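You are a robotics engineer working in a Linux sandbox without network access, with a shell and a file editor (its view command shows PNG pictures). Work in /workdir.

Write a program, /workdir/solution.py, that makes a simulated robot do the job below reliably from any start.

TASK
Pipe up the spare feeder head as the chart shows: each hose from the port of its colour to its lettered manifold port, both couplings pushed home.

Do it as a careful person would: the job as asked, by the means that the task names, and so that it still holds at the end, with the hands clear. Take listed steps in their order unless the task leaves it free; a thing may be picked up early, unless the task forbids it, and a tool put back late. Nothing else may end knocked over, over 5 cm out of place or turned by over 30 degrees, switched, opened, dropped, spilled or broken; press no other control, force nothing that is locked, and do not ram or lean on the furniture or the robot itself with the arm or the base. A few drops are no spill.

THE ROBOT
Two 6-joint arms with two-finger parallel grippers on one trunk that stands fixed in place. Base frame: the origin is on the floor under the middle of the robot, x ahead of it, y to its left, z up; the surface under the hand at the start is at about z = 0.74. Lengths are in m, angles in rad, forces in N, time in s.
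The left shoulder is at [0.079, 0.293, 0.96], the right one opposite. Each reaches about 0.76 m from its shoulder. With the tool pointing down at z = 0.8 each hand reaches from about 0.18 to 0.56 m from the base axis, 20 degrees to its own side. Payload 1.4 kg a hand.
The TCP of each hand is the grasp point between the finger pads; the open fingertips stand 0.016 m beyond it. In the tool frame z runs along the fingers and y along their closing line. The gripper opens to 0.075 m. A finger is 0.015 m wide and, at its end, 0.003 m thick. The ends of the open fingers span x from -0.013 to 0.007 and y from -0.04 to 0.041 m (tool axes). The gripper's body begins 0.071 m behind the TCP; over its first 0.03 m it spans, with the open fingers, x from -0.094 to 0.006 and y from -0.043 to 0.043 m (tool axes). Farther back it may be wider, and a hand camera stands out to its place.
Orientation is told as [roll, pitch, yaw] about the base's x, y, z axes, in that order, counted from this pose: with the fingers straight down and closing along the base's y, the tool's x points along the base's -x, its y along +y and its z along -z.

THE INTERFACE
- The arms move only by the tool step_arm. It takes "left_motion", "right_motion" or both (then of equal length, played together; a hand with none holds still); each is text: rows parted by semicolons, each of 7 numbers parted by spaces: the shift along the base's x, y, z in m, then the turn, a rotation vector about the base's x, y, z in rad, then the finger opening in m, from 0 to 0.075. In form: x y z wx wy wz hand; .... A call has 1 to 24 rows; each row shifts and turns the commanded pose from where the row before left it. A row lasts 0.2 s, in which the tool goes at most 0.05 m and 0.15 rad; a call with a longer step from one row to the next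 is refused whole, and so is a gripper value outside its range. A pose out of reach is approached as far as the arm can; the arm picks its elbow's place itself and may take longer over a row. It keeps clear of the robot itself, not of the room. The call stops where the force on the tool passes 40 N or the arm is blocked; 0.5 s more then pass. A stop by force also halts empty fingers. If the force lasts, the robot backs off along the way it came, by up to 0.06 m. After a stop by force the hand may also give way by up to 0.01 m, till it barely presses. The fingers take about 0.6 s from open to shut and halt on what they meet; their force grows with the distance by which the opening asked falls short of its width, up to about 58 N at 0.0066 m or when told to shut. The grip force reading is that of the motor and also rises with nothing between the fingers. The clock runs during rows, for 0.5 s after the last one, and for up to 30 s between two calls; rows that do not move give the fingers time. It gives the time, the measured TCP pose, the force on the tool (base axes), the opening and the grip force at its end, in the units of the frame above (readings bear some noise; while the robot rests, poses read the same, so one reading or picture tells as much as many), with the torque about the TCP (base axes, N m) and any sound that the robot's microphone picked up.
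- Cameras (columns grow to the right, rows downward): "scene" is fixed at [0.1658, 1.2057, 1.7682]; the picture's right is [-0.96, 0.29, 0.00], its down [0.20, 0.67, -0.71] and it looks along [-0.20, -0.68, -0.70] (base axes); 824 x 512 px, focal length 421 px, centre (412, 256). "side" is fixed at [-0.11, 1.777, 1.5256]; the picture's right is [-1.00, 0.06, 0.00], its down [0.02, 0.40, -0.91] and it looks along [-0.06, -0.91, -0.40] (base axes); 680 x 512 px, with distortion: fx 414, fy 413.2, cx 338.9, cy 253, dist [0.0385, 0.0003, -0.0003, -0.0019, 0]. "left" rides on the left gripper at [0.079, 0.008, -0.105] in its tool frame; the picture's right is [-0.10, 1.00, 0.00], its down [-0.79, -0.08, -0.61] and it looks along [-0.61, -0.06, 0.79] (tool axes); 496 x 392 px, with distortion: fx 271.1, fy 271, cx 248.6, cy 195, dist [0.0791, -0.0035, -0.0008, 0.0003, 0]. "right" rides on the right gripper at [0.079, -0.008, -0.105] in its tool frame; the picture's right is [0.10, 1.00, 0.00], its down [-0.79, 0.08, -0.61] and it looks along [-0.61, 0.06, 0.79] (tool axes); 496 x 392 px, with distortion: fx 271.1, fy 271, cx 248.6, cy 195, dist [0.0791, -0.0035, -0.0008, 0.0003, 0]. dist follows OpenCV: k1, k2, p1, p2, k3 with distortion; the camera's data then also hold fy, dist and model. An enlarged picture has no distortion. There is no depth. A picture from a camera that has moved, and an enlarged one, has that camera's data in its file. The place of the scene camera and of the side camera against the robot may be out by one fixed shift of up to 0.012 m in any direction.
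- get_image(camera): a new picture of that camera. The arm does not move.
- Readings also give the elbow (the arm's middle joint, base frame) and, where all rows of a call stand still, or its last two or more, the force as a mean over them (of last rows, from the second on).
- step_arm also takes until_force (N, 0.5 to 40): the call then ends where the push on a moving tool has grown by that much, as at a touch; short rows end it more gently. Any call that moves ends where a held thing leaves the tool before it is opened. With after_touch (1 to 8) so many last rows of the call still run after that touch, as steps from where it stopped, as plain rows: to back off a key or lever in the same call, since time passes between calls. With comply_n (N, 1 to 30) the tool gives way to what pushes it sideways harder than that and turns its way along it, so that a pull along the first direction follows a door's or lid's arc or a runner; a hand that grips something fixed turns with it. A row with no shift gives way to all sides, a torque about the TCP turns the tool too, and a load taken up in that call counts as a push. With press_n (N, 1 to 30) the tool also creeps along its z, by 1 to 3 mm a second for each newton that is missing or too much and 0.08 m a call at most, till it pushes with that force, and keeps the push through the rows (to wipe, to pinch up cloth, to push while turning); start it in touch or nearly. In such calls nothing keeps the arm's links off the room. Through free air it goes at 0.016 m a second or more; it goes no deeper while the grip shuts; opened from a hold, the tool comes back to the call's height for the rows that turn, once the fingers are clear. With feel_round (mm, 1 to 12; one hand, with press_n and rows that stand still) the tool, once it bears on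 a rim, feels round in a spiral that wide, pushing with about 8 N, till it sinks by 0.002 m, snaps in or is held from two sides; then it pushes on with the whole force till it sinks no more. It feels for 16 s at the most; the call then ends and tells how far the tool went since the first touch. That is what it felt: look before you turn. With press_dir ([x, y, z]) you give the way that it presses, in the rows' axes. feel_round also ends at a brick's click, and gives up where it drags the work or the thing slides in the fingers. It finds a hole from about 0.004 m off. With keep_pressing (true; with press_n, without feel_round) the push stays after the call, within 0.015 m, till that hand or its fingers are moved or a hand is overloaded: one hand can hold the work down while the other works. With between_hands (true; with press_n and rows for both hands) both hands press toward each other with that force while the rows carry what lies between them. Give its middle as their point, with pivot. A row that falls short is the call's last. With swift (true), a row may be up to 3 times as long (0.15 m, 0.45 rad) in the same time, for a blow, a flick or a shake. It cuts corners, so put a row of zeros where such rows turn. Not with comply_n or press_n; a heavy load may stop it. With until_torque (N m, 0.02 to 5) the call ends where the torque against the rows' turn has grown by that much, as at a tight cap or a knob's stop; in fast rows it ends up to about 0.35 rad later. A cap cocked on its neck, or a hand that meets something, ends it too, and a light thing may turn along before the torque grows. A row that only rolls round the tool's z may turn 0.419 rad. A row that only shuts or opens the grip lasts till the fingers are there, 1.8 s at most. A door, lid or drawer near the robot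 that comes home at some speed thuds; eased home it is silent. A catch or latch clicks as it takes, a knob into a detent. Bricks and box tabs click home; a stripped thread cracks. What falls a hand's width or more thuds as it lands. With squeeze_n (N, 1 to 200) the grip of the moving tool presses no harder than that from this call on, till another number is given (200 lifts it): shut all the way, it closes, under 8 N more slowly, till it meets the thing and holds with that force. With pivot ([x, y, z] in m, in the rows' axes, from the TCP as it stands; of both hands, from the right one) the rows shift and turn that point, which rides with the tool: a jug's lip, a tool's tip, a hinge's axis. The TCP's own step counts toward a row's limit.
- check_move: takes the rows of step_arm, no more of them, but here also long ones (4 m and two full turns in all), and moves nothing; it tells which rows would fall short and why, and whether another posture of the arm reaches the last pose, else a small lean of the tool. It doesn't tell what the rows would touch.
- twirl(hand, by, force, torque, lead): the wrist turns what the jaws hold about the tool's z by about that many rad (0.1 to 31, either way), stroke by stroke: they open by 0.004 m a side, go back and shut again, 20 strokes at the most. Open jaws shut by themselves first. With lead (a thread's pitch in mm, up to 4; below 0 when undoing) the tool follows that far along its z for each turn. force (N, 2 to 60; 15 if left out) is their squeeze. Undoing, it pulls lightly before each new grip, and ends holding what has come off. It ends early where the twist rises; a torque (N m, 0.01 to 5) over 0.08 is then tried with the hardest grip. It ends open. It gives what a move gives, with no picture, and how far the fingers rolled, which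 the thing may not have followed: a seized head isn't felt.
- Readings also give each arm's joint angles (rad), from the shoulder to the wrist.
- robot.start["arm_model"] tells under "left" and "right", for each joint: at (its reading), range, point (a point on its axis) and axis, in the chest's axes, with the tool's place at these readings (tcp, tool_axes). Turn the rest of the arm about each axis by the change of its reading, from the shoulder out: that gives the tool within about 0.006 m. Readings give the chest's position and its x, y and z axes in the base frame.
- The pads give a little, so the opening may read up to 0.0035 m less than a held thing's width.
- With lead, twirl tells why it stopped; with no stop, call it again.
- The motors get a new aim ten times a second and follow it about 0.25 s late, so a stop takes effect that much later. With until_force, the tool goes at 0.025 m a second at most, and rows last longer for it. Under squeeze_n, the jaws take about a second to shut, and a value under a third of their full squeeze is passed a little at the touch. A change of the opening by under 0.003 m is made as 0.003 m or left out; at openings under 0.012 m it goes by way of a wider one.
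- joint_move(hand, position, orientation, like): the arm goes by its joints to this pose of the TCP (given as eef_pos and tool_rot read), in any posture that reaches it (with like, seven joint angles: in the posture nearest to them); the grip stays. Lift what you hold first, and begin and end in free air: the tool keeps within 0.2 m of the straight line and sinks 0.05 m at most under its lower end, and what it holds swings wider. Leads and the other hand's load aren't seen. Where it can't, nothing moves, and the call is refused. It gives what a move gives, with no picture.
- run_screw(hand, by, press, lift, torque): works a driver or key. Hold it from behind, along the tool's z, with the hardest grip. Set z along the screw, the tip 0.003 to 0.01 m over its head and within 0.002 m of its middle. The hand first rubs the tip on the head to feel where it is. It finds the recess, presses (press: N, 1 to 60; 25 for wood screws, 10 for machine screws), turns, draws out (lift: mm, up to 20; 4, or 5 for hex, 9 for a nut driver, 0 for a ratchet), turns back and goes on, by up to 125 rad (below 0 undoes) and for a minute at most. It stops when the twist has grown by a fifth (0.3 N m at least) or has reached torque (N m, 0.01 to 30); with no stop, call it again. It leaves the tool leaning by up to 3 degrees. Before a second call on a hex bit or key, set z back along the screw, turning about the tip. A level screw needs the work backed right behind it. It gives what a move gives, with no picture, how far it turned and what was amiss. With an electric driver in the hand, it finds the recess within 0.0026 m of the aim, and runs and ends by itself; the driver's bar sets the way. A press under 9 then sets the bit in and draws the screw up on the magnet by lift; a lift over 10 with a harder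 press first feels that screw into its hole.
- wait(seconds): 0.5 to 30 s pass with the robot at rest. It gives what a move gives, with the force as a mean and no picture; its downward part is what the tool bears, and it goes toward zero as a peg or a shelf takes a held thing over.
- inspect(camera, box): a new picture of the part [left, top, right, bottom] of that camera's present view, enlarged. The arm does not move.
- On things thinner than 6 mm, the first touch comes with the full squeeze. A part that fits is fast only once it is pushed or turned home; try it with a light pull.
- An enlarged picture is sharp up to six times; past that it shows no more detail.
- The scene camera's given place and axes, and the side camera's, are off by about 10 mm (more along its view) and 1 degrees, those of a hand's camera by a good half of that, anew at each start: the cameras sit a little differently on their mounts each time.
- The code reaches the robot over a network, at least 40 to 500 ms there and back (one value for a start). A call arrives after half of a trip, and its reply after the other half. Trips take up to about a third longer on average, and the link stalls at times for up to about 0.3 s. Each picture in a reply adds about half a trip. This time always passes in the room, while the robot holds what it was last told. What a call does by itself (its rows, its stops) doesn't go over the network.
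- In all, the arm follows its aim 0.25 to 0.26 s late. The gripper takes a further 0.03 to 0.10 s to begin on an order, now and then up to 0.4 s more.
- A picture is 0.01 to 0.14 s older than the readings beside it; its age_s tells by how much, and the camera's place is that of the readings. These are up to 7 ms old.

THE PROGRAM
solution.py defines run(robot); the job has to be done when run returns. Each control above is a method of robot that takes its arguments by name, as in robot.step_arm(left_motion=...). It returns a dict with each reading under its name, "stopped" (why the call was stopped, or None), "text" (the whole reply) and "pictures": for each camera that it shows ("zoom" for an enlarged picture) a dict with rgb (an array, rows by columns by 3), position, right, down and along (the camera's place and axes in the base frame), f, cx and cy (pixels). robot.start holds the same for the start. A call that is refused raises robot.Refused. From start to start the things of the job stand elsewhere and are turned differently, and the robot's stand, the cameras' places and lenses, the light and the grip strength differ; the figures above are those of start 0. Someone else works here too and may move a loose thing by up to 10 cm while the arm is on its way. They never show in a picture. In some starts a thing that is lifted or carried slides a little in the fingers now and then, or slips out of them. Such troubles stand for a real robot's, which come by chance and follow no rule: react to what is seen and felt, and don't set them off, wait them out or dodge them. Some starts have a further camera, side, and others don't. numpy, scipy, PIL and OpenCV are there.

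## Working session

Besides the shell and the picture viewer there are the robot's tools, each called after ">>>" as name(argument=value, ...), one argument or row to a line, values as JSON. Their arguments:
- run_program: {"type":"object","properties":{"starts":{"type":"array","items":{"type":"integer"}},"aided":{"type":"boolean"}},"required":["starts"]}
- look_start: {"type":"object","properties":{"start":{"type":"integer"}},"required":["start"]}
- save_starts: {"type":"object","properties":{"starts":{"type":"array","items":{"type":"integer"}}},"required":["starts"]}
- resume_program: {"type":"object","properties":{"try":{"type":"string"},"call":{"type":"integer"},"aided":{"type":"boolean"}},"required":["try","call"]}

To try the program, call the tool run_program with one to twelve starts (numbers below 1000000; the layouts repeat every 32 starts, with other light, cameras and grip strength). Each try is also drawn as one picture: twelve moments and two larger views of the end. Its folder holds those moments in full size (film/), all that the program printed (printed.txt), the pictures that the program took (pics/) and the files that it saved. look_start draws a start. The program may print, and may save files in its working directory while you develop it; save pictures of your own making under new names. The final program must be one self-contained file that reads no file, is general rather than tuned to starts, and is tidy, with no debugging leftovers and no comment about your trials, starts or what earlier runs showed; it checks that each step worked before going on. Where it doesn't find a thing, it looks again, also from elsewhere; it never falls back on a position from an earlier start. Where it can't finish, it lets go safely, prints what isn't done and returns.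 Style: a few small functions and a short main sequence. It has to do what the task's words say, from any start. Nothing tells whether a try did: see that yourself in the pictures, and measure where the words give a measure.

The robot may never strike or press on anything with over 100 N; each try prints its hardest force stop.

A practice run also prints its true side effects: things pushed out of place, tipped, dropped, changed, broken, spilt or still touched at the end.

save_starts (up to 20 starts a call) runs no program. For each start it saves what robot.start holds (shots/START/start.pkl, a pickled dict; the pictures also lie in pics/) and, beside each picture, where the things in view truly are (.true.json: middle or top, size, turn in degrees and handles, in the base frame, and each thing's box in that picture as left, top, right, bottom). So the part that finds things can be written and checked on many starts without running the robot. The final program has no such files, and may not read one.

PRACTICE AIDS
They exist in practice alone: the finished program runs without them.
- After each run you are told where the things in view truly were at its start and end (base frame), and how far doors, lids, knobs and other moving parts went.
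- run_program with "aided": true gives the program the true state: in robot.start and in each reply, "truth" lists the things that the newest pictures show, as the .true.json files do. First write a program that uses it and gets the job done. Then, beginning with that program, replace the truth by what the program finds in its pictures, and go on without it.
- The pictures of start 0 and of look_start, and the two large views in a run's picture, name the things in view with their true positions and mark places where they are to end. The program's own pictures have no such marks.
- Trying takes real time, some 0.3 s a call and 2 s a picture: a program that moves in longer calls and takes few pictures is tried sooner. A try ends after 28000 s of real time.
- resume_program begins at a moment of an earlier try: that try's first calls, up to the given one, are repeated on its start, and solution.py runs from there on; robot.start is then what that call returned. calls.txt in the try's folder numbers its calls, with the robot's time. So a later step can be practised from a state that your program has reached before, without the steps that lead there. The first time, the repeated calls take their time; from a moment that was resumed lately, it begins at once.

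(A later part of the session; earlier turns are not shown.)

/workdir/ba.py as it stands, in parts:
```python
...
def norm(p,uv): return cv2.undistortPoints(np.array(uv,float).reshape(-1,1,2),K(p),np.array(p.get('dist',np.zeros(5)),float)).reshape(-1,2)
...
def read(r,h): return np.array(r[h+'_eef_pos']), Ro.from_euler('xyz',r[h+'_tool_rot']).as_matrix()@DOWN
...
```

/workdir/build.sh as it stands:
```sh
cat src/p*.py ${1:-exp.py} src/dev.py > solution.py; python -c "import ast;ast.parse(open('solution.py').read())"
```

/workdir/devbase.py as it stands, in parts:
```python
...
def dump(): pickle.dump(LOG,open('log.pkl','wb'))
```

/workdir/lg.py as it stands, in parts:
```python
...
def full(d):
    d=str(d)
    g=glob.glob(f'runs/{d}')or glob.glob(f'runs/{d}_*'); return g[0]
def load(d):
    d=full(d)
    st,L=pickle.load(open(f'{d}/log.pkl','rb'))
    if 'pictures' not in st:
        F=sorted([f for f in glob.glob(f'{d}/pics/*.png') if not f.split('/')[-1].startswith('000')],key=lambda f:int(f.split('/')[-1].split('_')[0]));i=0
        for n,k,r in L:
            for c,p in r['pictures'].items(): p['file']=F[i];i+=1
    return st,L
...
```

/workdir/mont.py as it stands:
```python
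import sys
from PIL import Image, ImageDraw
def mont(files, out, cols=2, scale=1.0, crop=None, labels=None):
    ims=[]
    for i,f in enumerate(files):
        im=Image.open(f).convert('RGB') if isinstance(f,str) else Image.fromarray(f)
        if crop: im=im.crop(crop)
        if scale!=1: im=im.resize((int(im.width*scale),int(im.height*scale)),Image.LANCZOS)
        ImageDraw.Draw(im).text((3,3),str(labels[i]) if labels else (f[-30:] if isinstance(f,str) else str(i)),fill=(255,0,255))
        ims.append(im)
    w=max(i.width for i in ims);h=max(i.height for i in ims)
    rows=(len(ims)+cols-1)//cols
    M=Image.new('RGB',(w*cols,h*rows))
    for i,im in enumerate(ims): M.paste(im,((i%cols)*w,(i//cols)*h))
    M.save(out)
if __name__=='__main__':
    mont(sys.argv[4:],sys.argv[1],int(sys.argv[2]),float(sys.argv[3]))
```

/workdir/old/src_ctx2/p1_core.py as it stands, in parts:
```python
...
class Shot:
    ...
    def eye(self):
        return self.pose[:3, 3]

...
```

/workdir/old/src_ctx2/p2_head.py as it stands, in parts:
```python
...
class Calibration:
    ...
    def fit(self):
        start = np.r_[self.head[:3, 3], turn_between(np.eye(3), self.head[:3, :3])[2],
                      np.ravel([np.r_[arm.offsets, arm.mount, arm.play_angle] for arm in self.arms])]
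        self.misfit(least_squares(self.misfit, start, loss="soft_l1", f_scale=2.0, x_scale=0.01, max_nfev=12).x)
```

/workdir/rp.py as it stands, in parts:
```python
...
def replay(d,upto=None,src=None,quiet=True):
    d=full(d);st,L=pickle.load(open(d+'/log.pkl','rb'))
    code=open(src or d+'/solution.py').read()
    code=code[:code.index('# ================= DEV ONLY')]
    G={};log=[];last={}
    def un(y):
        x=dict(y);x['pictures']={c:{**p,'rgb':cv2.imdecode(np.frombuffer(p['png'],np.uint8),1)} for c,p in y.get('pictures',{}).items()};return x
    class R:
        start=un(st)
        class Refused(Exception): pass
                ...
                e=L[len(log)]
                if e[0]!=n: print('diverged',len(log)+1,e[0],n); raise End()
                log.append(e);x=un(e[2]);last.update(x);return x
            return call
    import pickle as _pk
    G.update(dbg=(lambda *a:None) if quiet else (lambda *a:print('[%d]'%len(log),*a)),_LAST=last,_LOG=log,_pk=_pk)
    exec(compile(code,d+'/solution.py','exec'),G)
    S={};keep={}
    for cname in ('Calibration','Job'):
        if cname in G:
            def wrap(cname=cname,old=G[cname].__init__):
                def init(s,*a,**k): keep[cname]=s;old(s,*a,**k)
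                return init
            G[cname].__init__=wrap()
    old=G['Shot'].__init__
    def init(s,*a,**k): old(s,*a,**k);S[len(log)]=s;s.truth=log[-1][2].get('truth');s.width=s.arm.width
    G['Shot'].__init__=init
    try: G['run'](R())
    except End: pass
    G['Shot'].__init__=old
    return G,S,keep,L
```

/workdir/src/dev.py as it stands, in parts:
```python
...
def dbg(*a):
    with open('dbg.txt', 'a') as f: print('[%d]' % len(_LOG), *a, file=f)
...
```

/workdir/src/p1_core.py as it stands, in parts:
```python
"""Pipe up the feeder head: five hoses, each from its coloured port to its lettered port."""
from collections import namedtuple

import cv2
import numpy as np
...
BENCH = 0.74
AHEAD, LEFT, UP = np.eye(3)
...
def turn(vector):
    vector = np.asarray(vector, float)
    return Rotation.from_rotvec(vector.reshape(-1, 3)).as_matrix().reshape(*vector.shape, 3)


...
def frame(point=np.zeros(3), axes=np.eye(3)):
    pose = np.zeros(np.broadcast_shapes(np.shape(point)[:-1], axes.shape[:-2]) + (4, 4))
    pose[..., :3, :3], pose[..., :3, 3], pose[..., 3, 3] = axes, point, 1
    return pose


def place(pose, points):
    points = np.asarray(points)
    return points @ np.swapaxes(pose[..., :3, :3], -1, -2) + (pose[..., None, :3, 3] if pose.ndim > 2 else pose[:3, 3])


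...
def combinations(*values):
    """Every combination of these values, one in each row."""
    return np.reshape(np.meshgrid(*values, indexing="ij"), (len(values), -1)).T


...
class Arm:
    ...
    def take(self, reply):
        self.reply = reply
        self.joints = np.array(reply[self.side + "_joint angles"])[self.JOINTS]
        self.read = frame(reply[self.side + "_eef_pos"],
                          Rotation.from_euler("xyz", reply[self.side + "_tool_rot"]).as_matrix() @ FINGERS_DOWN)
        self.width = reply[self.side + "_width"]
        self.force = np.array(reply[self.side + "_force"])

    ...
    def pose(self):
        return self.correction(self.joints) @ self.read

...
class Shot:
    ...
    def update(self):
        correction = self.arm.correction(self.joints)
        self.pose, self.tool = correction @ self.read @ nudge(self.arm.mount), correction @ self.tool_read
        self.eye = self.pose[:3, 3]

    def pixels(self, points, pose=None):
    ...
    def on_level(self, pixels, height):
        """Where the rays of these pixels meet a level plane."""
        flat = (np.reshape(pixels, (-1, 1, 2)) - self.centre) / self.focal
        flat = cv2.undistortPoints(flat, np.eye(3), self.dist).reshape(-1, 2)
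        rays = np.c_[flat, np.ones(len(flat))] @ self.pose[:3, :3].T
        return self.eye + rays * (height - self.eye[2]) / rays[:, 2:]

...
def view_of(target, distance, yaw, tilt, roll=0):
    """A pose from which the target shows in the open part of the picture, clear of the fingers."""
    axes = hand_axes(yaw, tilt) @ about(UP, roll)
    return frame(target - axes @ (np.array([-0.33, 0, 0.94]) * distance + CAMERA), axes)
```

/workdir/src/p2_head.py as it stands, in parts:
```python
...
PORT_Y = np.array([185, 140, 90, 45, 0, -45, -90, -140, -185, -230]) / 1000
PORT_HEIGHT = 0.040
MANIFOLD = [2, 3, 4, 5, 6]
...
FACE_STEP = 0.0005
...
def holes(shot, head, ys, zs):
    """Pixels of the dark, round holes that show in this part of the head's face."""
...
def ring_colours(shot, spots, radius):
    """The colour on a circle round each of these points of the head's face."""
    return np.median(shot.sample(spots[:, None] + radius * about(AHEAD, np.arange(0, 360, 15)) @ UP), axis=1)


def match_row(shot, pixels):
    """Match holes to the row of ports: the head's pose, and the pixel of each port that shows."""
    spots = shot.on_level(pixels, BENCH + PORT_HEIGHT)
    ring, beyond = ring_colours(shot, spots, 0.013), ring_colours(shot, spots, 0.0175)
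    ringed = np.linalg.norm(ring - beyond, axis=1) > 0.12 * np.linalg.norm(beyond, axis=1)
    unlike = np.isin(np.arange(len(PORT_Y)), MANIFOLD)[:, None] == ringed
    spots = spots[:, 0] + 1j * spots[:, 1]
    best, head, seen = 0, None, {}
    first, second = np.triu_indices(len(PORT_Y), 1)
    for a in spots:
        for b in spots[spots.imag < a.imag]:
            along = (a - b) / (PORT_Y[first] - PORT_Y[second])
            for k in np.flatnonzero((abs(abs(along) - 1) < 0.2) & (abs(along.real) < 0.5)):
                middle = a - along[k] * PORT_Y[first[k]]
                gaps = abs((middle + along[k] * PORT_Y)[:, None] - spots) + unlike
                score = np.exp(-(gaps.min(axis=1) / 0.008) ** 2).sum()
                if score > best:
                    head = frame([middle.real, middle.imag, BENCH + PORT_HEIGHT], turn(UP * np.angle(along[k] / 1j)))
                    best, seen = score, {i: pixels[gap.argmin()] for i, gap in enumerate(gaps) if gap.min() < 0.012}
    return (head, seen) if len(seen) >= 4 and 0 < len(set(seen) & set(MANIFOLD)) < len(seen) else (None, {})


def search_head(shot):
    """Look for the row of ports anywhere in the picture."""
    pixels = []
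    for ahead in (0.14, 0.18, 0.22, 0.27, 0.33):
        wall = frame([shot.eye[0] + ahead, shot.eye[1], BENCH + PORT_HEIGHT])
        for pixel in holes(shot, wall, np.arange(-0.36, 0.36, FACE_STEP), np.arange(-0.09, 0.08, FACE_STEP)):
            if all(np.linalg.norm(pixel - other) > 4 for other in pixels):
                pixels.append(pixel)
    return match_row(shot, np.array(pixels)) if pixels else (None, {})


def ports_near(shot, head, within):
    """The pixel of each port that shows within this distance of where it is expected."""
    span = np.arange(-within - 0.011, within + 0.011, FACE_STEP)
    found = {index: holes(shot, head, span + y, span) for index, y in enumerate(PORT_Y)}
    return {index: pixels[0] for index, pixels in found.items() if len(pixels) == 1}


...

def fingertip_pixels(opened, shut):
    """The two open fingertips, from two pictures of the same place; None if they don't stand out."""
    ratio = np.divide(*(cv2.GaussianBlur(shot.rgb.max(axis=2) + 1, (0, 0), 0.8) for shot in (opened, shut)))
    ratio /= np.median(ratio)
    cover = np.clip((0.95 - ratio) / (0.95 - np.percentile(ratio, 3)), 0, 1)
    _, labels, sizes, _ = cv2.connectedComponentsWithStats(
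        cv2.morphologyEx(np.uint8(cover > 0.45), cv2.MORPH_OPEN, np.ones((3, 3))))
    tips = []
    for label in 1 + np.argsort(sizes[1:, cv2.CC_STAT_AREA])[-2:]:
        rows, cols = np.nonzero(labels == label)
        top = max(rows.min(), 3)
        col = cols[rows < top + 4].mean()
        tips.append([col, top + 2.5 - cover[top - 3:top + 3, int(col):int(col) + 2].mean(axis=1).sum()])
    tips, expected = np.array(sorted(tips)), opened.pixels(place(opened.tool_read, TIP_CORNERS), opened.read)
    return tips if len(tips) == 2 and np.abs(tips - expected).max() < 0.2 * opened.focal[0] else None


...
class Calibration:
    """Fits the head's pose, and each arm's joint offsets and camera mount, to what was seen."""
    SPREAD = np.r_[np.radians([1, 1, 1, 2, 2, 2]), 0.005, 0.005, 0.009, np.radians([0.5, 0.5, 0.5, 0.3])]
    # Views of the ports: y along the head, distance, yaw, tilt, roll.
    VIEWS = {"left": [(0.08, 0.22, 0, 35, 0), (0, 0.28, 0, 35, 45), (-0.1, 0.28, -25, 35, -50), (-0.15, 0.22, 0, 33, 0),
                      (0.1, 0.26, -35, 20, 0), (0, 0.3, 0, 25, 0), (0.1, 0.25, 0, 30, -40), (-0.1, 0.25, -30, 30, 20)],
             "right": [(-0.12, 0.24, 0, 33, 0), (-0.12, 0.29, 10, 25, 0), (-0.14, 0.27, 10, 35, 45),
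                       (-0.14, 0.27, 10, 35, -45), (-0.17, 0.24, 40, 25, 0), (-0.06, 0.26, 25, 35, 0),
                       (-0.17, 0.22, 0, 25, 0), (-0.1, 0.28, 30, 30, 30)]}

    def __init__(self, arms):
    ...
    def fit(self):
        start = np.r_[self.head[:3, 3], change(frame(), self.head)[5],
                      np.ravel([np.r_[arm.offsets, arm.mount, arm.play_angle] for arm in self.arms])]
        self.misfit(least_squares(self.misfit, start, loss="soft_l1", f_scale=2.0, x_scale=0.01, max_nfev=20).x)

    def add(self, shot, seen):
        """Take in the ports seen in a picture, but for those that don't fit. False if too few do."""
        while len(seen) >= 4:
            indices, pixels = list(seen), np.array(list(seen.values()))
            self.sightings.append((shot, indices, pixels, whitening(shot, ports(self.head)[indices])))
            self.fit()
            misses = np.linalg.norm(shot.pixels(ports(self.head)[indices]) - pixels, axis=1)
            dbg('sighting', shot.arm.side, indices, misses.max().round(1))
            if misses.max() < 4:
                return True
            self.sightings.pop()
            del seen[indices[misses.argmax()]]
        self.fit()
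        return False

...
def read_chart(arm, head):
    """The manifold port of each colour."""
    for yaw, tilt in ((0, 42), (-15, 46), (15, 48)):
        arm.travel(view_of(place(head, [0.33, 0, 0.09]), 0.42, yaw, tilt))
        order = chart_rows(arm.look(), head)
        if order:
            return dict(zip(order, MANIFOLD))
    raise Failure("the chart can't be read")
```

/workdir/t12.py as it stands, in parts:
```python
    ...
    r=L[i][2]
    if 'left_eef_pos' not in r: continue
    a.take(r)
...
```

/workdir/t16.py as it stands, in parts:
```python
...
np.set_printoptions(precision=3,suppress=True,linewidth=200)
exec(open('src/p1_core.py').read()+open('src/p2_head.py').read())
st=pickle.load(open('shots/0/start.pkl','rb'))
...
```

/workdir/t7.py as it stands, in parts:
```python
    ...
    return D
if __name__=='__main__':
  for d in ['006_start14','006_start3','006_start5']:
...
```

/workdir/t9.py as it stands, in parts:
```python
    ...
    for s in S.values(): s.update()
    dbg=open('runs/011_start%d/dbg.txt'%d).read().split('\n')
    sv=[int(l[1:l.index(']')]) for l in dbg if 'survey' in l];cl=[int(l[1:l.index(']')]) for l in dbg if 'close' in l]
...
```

View /workdir/v/a.png

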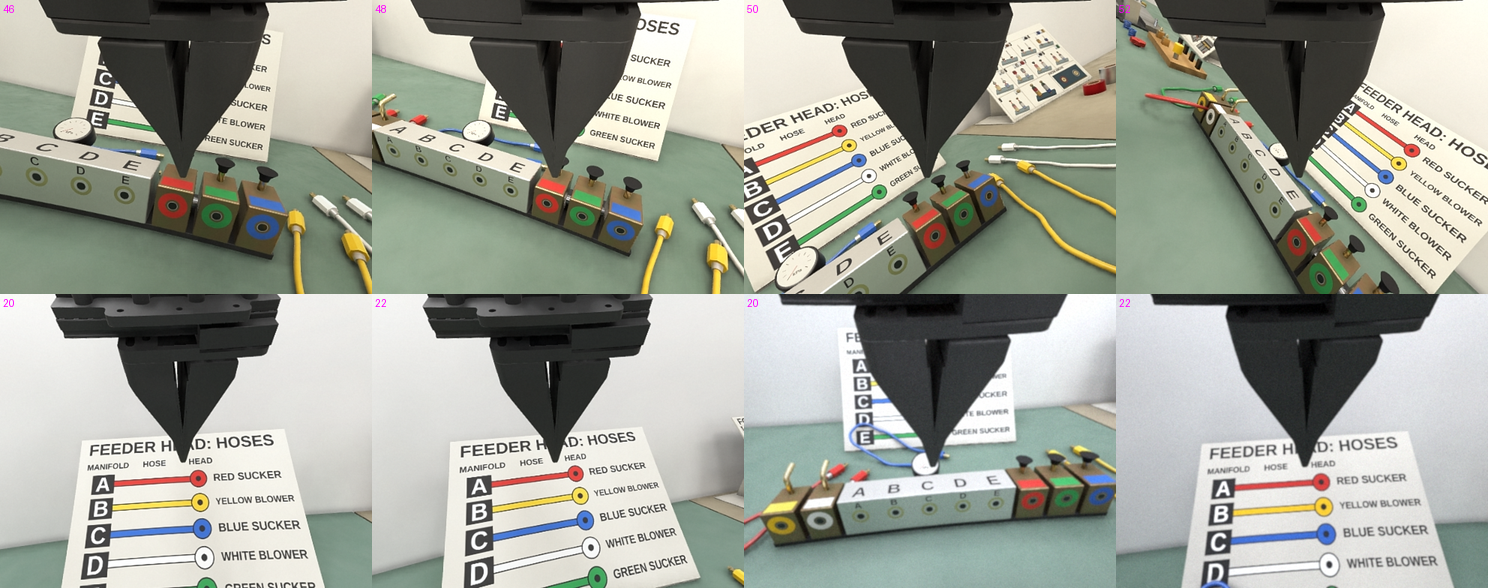

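```bash
cd /workdir; cat > t17.py <<'E'
from rp import *
G,S,keep,L=replay('023_start19',upto=47)
cal=keep['Calibration'];print(cal.head[:3,3])
G,S,keep,L=replay('023_start19')
for a in keep['Calibration'].arms[1:]: a.offsets=np.zeros(6);a.play_angle=0;a.mount=cal.arms[1].mount
ims=[]
for n in (46,48,50,52):
    s=S[n];s.update()
    px=[];old=G['match_row'];G['match_row']=lambda sh,p:(px.append(p),old(sh,p))[1]
    h,seen=G['search_head'](s);G['match_row']=old
    im=np.uint8(s.rgb).copy()
    for p in px[0]: cv2.circle(im,tuple(int(v) for v in p),6,(255,0,255),1)
    for p in s.pixels(G['ports'](cal.head)): cv2.circle(im,tuple(int(v) for v in p),2,(0,255,255),-1)
    ims.append(im[::-1,::-1].copy());print(n,list(seen),s.on_level(px[0],.78)[:,:2].round(3).tolist())
mont(ims,'v/a.png',4,.75)
E
python t17.py
```

```text
{'red': 2, 'yellow': 3, 'blue': 4, 'white': 5, 'green': 6}
[0.4735 0.169  0.78  ]
{'red': 2, 'yellow': 3, 'blue': 4, 'white': 5, 'green': 6}Traceback (most recent call last):
  File "/workdir/t17.py", line 4, in <module>
    G,S,keep,L=replay('023_start19')
               ~~~~~~^^^^^^^^^^^^^^^
  File "/workdir/rp.py", line 37, in replay
    try: G['run'](R())
         ~~~~~~~~^^^^^
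  File "runs/023_start19/solution.py", line 541, in run
    cal.sight_ports(arm)
    ~~~~~~~~~~~~~~~^^^^^
  File "runs/023_start19/solution.py", line 480, in sight_ports
    raise Failure("the %s camera doesn't show the ports" % arm.side)
Failure: the right camera doesn't show the ports
```

View /workdir/v/a.png

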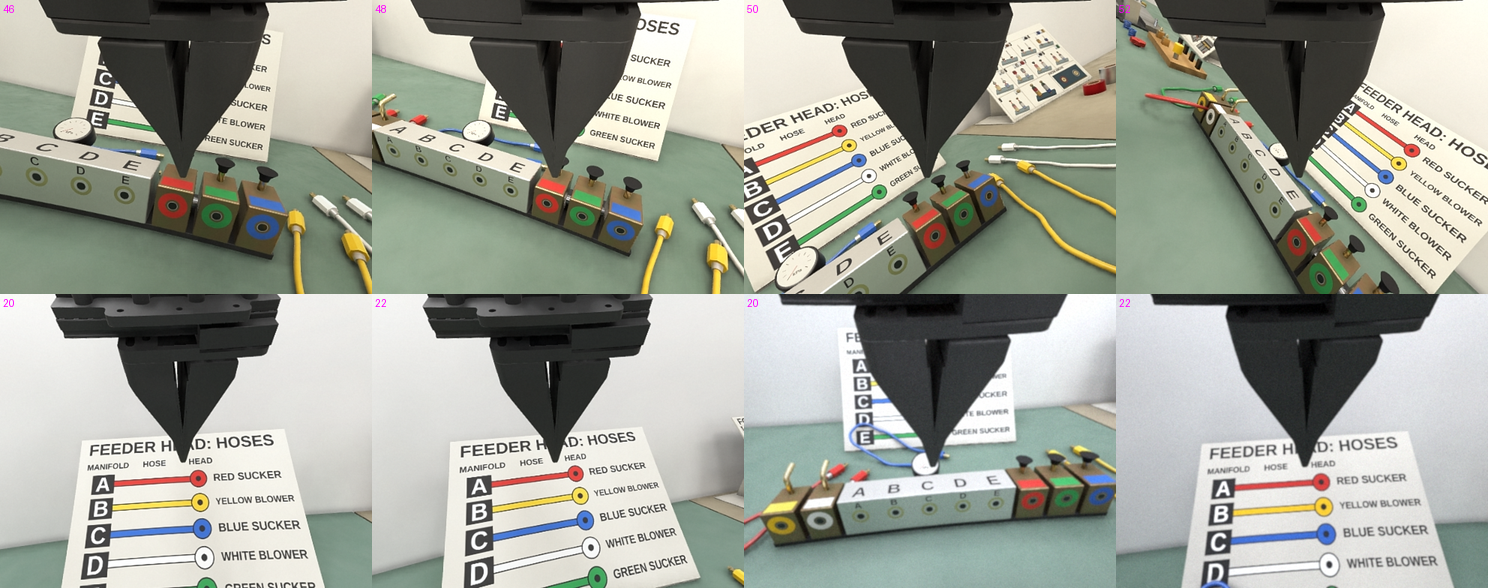

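```bash
cd /workdir; python - <<'E'
s=open('rp.py').read()
s=s.replace("    except End: pass\n","    except End: pass\n    except Exception as e: print('replay exception',repr(e))\n")
open('rp.py','w').write(s)
E
python t17.py
```

```text
{'red': 2, 'yellow': 3, 'blue': 4, 'white': 5, 'green': 6}
[0.4735 0.169  0.78  ]
{'red': 2, 'yellow': 3, 'blue': 4, 'white': 5, 'green': 6}
replay exception Failure("the right camera doesn't show the ports")
46 [] [[0.488, 0.014], [0.501, 0.067], [0.515, 0.127], [0.477, -0.029], [0.528, 0.189], [0.544, 0.258], [0.488, 0.018]]
48 [1, 5, 6, 7, 8, 9] [[0.486, -0.026], [0.493, 0.019], [0.503, 0.071], [0.513, 0.131], [0.524, 0.189], [0.535, 0.251], [0.548, 0.319], [0.561, 0.391]]
50 [] [[0.481, -0.028], [0.493, 0.014], [0.505, 0.066], [0.519, 0.122]]
52 [0, 6, 7, 8] [[0.481, 0.027], [0.492, 0.077], [0.508, 0.142], [0.522, 0.203], [0.537, 0.271], [0.554, 0.346], [0.573, 0.429], [0.773, 0.088]]
```

View /workdir/v/a.png

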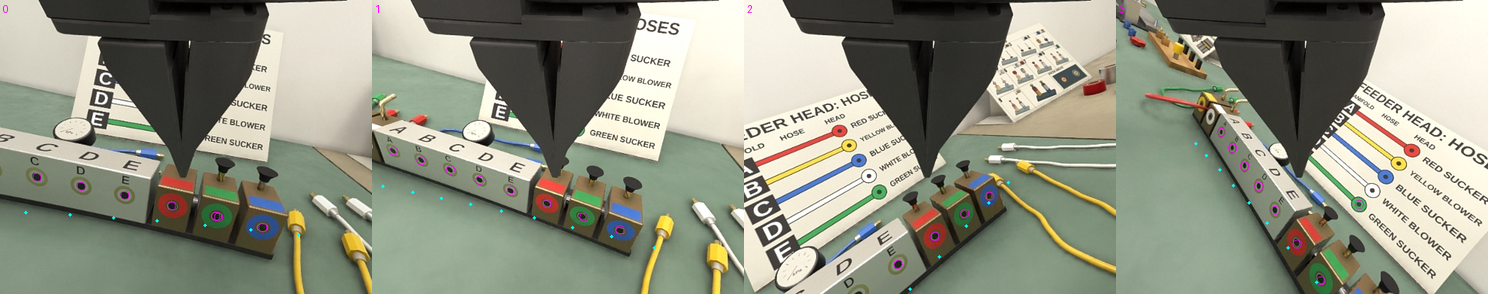

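```bash
cd /workdir; python - <<'E'
s=open('src/p2_head.py').read()
a=s.index('def match_row');b=s.index('def ports_near')
s=s[:a]+'''def match_row(shot, pixels):
    """Match holes to the row of ports: a score, the head's pose, and the pixel of each port that shows."""
    spots = shot.on_level(pixels, BENCH + PORT_HEIGHT)
    ring, beyond = ring_colours(shot, spots, 0.013), ring_colours(shot, spots, 0.0175)
    ringed = np.linalg.norm(ring - beyond, axis=1) > 0.12 * np.linalg.norm(beyond, axis=1)
    unlike = np.isin(np.arange(len(PORT_Y)), MANIFOLD)[:, None] == ringed
    spots = spots[:, 0] + 1j * spots[:, 1]
    one, other, left, right = np.int32(combinations(*[range(len(spots))] * 2, *[range(len(PORT_Y))] * 2)).T
    along = (spots[one] - spots[other]) / np.maximum(PORT_Y[left] - PORT_Y[right], 1e-9)
    middle = spots[one] - along * PORT_Y[left]
    gaps = abs((middle[:, None] + along[:, None] * PORT_Y)[..., None] - spots) + unlike
    scores = np.exp(-(gaps.min(axis=2) / 0.005) ** 2).sum(axis=1) * (abs(abs(along) - 1) < 0.12) * (along.imag > 0.8)
    best = scores.argmax()
    head = frame([middle[best].real, middle[best].imag, BENCH + PORT_HEIGHT], turn(UP * np.angle(along[best] / 1j)))
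    return scores[best], head, {i: pixels[gap.argmin()] for i, gap in enumerate(gaps[best]) if gap.min() < 0.007}


def search_head(shot):
    """Look for the row of ports anywhere in a picture whose camera may be well askew."""
    pixels, matches, askew = [], [(0, None, {})], copy(shot)
    for ahead in (0.14, 0.18, 0.22, 0.27, 0.33):
        wall = frame([shot.eye[0] + ahead, shot.eye[1], BENCH + PORT_HEIGHT])
        for pixel in holes(shot, wall, np.arange(-0.36, 0.36, FACE_STEP), np.arange(-0.09, 0.08, FACE_STEP)):
            if all(np.linalg.norm(pixel - other) > 8 for other in pixels):
                pixels.append(pixel)
    for error in combinations(range(-12, 13, 4), range(-12, 13, 4), [0]) if pixels else []:
        askew.pose = frame(shot.eye, turn(np.radians(error)) @ shot.pose[:3, :3])
        matches.append(match_row(askew, np.array(pixels)))
    _, head, seen = max(matches, key=lambda match: match[0])
    return (head, seen) if len(seen) >= 5 and 0 < len(set(seen) & set(MANIFOLD)) < len(seen) else (None, {})


'''+s[b:]
s=s.replace("view_of(place(head, [0.33, 0, 0.09]), 0.42, yaw, tilt)","view_of(place(head, [0.3, 0, 0.03]), 0.47, yaw, tilt)").replace("((0, 42), (-15, 46), (15, 48))","((0, 42), (-15, 42), (15, 50))")
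open('src/p2_head.py','w').write(s)
s=open('src/p1_core.py').read()
s=s.replace("from collections import namedtuple\n","from collections import namedtuple\nfrom copy import copy\n")
open('src/p1_core.py','w').write(s)
E
cat > recal.py <<'E'
"""recalibrate logged runs with the current source; returns G, cal, shots"""
from rp import *
import time,types
def code(): return ''.join(open(f).read() for f in sorted(glob.glob('src/p*.py')))
def shots(d,G):
    d=full(d);st,L=pickle.load(open(d+'/log.pkl','rb'));rb=types.SimpleNamespace(start=st)
    A={h:G['Arm'](rb,h) for h in ('left','right')};S={};tr=st.get('truth')
    for i,(n,k,r) in enumerate(L):
        if 'left_eef_pos' in r:
            for a in A.values(): a.take(r)
        for p in r.get('pictures',{}).values():
            if k.get('camera') in A:
                s=S[i+1]=G['Shot'](A[k['camera']],{**p,'rgb':cv2.imdecode(np.frombuffer(p['png'],np.uint8),1)});s.zoom=n=='inspect';s.truth=r.get('truth')
    return A,S
def recal(d,quiet=True):
    G={'dbg':(lambda *a:None) if quiet else (lambda *a:print(*a))};exec(compile(code(),'src','exec'),G)
    A,S=shots(d,G);cal=G['Calibration'](list(A.values()))
    tags={int(l[1:l.index(']')]):l[l.index(']')+2:].strip() for l in open(full(d)+'/dbg.txt') if l[0]=='['}
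    for side,arm in A.items():
        Z=[n for n,s in S.items() if s.zoom and s.arm is arm]
        tips=G['fingertip_pixels'](S[Z[0]],S[Z[1]]);cal.tips.append((S[Z[0]],tips))
        c=np.median(S[Z[0]].rgb.reshape(-1,3),axis=0);arm.tint=c/c.mean();good=0
        for n,s in S.items():
            if s.arm is arm and not s.zoom and n>Z[1] and good<(6 if side=='left' else 5) and not tags.get(n,'').startswith(('survey','close','chart')):
                s.update();h,seen=G['search_head'](s)
                if cal.head is None: cal.head=h
                if good>2: seen=G['ports_near'](s,cal.head,.015)
                good+=cal.add(s,seen)
    for s in S.values(): s.update()
    return G,cal,S,tags
if __name__=='__main__':
    for d in sys.argv[1:]:
        t=time.time();G,cal,S,tags=recal(d,False);print(d,cal.head[:3,3],time.time()-t)
        for a in cal.arms: print('  ',np.degrees(a.offsets).round(1),(a.mount*[1e3,1e3,1e3,57,57,57]).round(1),np.degrees(a.play_angle).round(2))
E
python recal.py 023_start19 023_start24
```

```text
sighting left [0, 1, 2, 3, 4, 5, 6, 7, 8, 9] 8.9
sighting left [0, 1, 2, 3, 4, 5, 6, 7, 8] 0.3
sighting left [0, 1, 2, 3, 4, 5, 6] 3.6
sighting left [3, 4, 5, 6, 7, 8, 9] 0.5
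sighting left [2, 3, 4, 5, 6, 7, 8] 1.2
sighting left [4, 5, 6, 7, 8] 2.4
sighting left [2, 3, 4, 5, 6, 7, 8] 0.6
sighting right [4, 5, 6, 7, 8, 9] 59.0
sighting right [5, 6, 7, 8, 9] 2.8
sighting right [2, 3, 4, 5, 6, 7, 8, 9] 3.2
sighting right [1, 2, 3, 4, 5, 6, 7, 8] 2.2
sighting right [2, 3, 4, 5, 6, 7, 8, 9] 1.5
sighting right [2, 3, 4, 5, 6, 7, 8] 2.1
023_start19 [0.4668 0.151  0.78  ] 23.41102647781372
   [ 2.5  0.1  0.1  1.1 -1.  -2. ] [-0.6 -0.8  9.3 -0.5  0.1 -0.1] 0.04
   [-2.1  0.5  0.6  6.8  0.4 -2.8] [-1.   2.5 17.1 -0.3 -0.4  0.4] 0.02
sighting left [0, 1, 2, 3, 4, 5, 6, 7, 8, 9] 3.4
sighting left [0, 1, 2, 3, 4, 5] 1.8
sighting left [3, 4, 5, 6, 7, 8, 9] 1.1
sighting left [1, 2, 3, 4, 5, 6, 7, 8, 9] 5.0
sighting left [1, 2, 3, 4, 5, 6, 7, 8] 3.2
sighting left [4, 5, 6, 7, 8, 9] 3.8
sighting left [0, 2, 3, 4] 4.0
sighting left [2, 3, 4, 5, 6, 7, 8, 9] 1.1
sighting right [3, 4, 5, 6, 7, 8, 9] 0.7
sighting right [1, 2, 3, 4, 5, 6, 7, 8, 9] 1.1
sighting right [5, 6, 7, 8, 9] 1.7
sighting right [0, 1, 2, 3, 4, 5, 6, 7, 8] 1.1
sighting right [4, 5, 6, 7, 8, 9] 0.6
023_start24 [0.4753 0.1286 0.78  ] 22.105942964553833
   [-2.1 -0.1  0.1  1.2 -3.1 -2.8] [ 0.6  0.9 12.8  0.6  0.3 -0.1] 0.03
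   [ 0.9 -1.   1.4 -2.4  0.4  1.5] [ 1.1 -2.2  8.8 -0.3  0.4 -0.2] 0.17
```

```bash
cd /workdir; python - <<'E'
s=open('src/p2_head.py').read()
s=s.replace('loss="soft_l1", f_scale=2.0, x_scale=0.01, max_nfev=20','x_scale=0.01, max_nfev=12').replace("np.radians([1, 1, 1, 2, 2, 2]), 0.005","np.radians([1, 1, 1, 2.5, 2.5, 2.5]), 0.005").replace("misses.max() < 4","misses.max() < 5")
open('src/p2_head.py','w').write(s)
E
python recal.py 023_start19 023_start24 023_start27 023_start11 023_start6 023_start13 | awk '/^sighting/{printf "%s:%s ", NF-3, $NF; next}{print ""; printf "%s", $0}'
```

```text
10:0.4 7:2.3 7:0.6 7:2.0 5:3.8 7:0.9 6:2.4 8:3.0 8:0.9 8:0.6 7:2.1 
023_start19 [0.4675 0.1544 0.7799] 25.317822456359863
   [ 2.1 -0.3  0.6  0.8 -0.9 -2.2] [-0.3 -0.9  9.3 -0.5 -0.  -0.1] 0.02
   [-1.8  1.  -0.1  6.9  0.6 -2.4] [-1.5  3.  17.2 -0.1 -0.3  0.5] -0.0310:0.2 6:1.8 7:1.1 8:1.7 6:3.7 8:1.2 7:0.6 9:1.1 5:1.6 9:1.1 6:0.7 
023_start24 [0.4755 0.1299 0.78  ] 22.95824408531189
   [-2.1  0.3 -0.4  1.9 -2.9 -2.7] [ 0.8 -0.9 12.6 -0.2  0.3 -0.1] 0.18
   [ 1.  -0.8  1.1 -2.3  0.5  1.7] [ 1.1 -2.   8.9 -0.3  0.4 -0.2] 0.1410:0.4 7:2.0 7:1.3 7:2.8 6:2.0 5:2.7 8:1.7 10:1.3 6:1.8 8:2.4 5:1.4 
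023_start27 [0.4832 0.1266 0.7799] 21.826628923416138
   [-2.1  0.1 -0.6  0.2 -3.  -2. ] [ 4.1 -0.1  2.5  0.  -0.1 -0.2] 0.3
   [ 0.2 -0.6  0.9 -3.1 -2.2 -3.5] [ 5.6 -1.6 -5.  -0.3  0.3 -0.2] 0.119:1.3 7:1.4 8:0.8 8:1.9 5:2.1 6:1.4 7:1.1 9:2.5 5:1.9 7:1.3 4:2.4 
023_start11 [0.479  0.2625 0.7799] 19.942169189453125
   [ 1.9 -0.1 -0.  -0.1  0.8 -2.1] [-3.4 -0.6 -6.4 -0.   0.1  0.1] 0.03
   [-1.8  1.4 -0.7  4.3 -0.2 -3.4] [-3.5  4.5 -0.1  0.2  0.2  0.9] -0.0710:1.0 7:1.6 7:1.6 8:1.6 6:0.6 5:1.3 7:1.2 10:2.6 5:1.8 7:1.4 6:1.8 
023_start6 [0.4824 0.2559 0.78  ] 22.08508276939392
   [ 2.5  0.2 -0.5 -0.7  1.   1. ] [-1.7  3.8  3.9  0.2  0.1  0.3] 0.04
   [-2.3  1.1 -0.6  4.1  0.9 -3.6] [4.3 5.3 4.2 0.4 0.3 0. ] -0.0910:0.4 7:1.5 8:1.5 8:2.6 6:2.2 5:1.7 7:1.2 9:0.7 6:0.7 8:1.0 6:2.2 
023_start13 [0.4801 0.1695 0.7798] 22.390830516815186
   [-0.6 -0.1  0.1 -0.7 -2.6 -3.1] [ 1.   1.3 -5.1 -0.4  0.1 -0. ] 0.19
   [-0.2  0.2 -0.1  0.1  0.1 -2.2] [ 1.7 -7.7  2.9 -0.1 -0.8 -0.3] 0.12
```

```bash
cd /workdir; cat > mkdata.py <<'E'
from recal import *
for d in sys.argv[1:]:
    G,cal,S,tags=recal(d)
    def pk(s):
        v={k:x for k,x in s.__dict__.items() if k!='arm'};v['rgb']=np.uint8(v['rgb']);v['side']=s.arm.side;v['tint']=s.arm.tint;return v
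    st,L=pickle.load(open(full(d)+'/log.pkl','rb'))
    tr={}
    for r in [st]+[e[2] for e in L]:
        for t in r.get('truth') or []: tr[(t['name'],tuple(t['centre']))]=t
    pickle.dump((cal.head,{n:pk(s) for n,s in S.items()},tags,list(tr.values())),open('v/e%s.pkl'%d.split('start')[1],'wb'))
E
rm v/d*.pkl; python mkdata.py 023_start19 023_start24 023_start27 & python mkdata.py 023_start11 023_start6 023_start13; wait
cat > off.py <<'E'
import pickle,numpy as np,cv2,glob,time,types
from mont import mont
np.set_printoptions(precision=3,suppress=True,linewidth=200)
def code(): return ''.join(open(f).read() for f in sorted(glob.glob('src/p*.py')))
def dbg(*a): pass
def mk(G,v):
    s=G['Shot'].__new__(G['Shot']);s.__dict__.update(v);s.rgb=np.float32(s.rgb);s.arm=types.SimpleNamespace(side=v['side'],tint=v['tint']);return s
def data(G,d):
    head,S,tags,tr=pickle.load(open('v/e%d.pkl'%d,'rb'))
    return head,{n:mk(G,v) for n,v in S.items()},tags,tr
E
cat > t18.py <<'E'
from off import *
exec(code())
def fingers(w):
    pts=[]
    for x,z,o in ((.007,.015,.003),(-.005,.015,.003),(.007,-.058,.03),(-.086,-.058,.03)):
        pts+= [[x,w/2,z],[x,w/2+o,z]]
    return np.array([pts,np.array(pts)*[1,-1,1]])
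head,S,tags,tr=data(globals(),6);ims=[]
for n in [n for n in S if tags.get(n,'').startswith('close')][:1]+[n for n in S if tags.get(n,'').startswith('survey')][:1]+[min(S)]:
    s=S[n];im=np.uint8(s.rgb).copy()
    for f in fingers(s.width): cv2.polylines(im,[cv2.convexHull(np.int32(s.pixels(place(s.tool,f))))],True,(255,0,255))
    ims.append(im)
mont(ims,'v/a.png',3)
E
python t18.py
```

```text
(no output)
```

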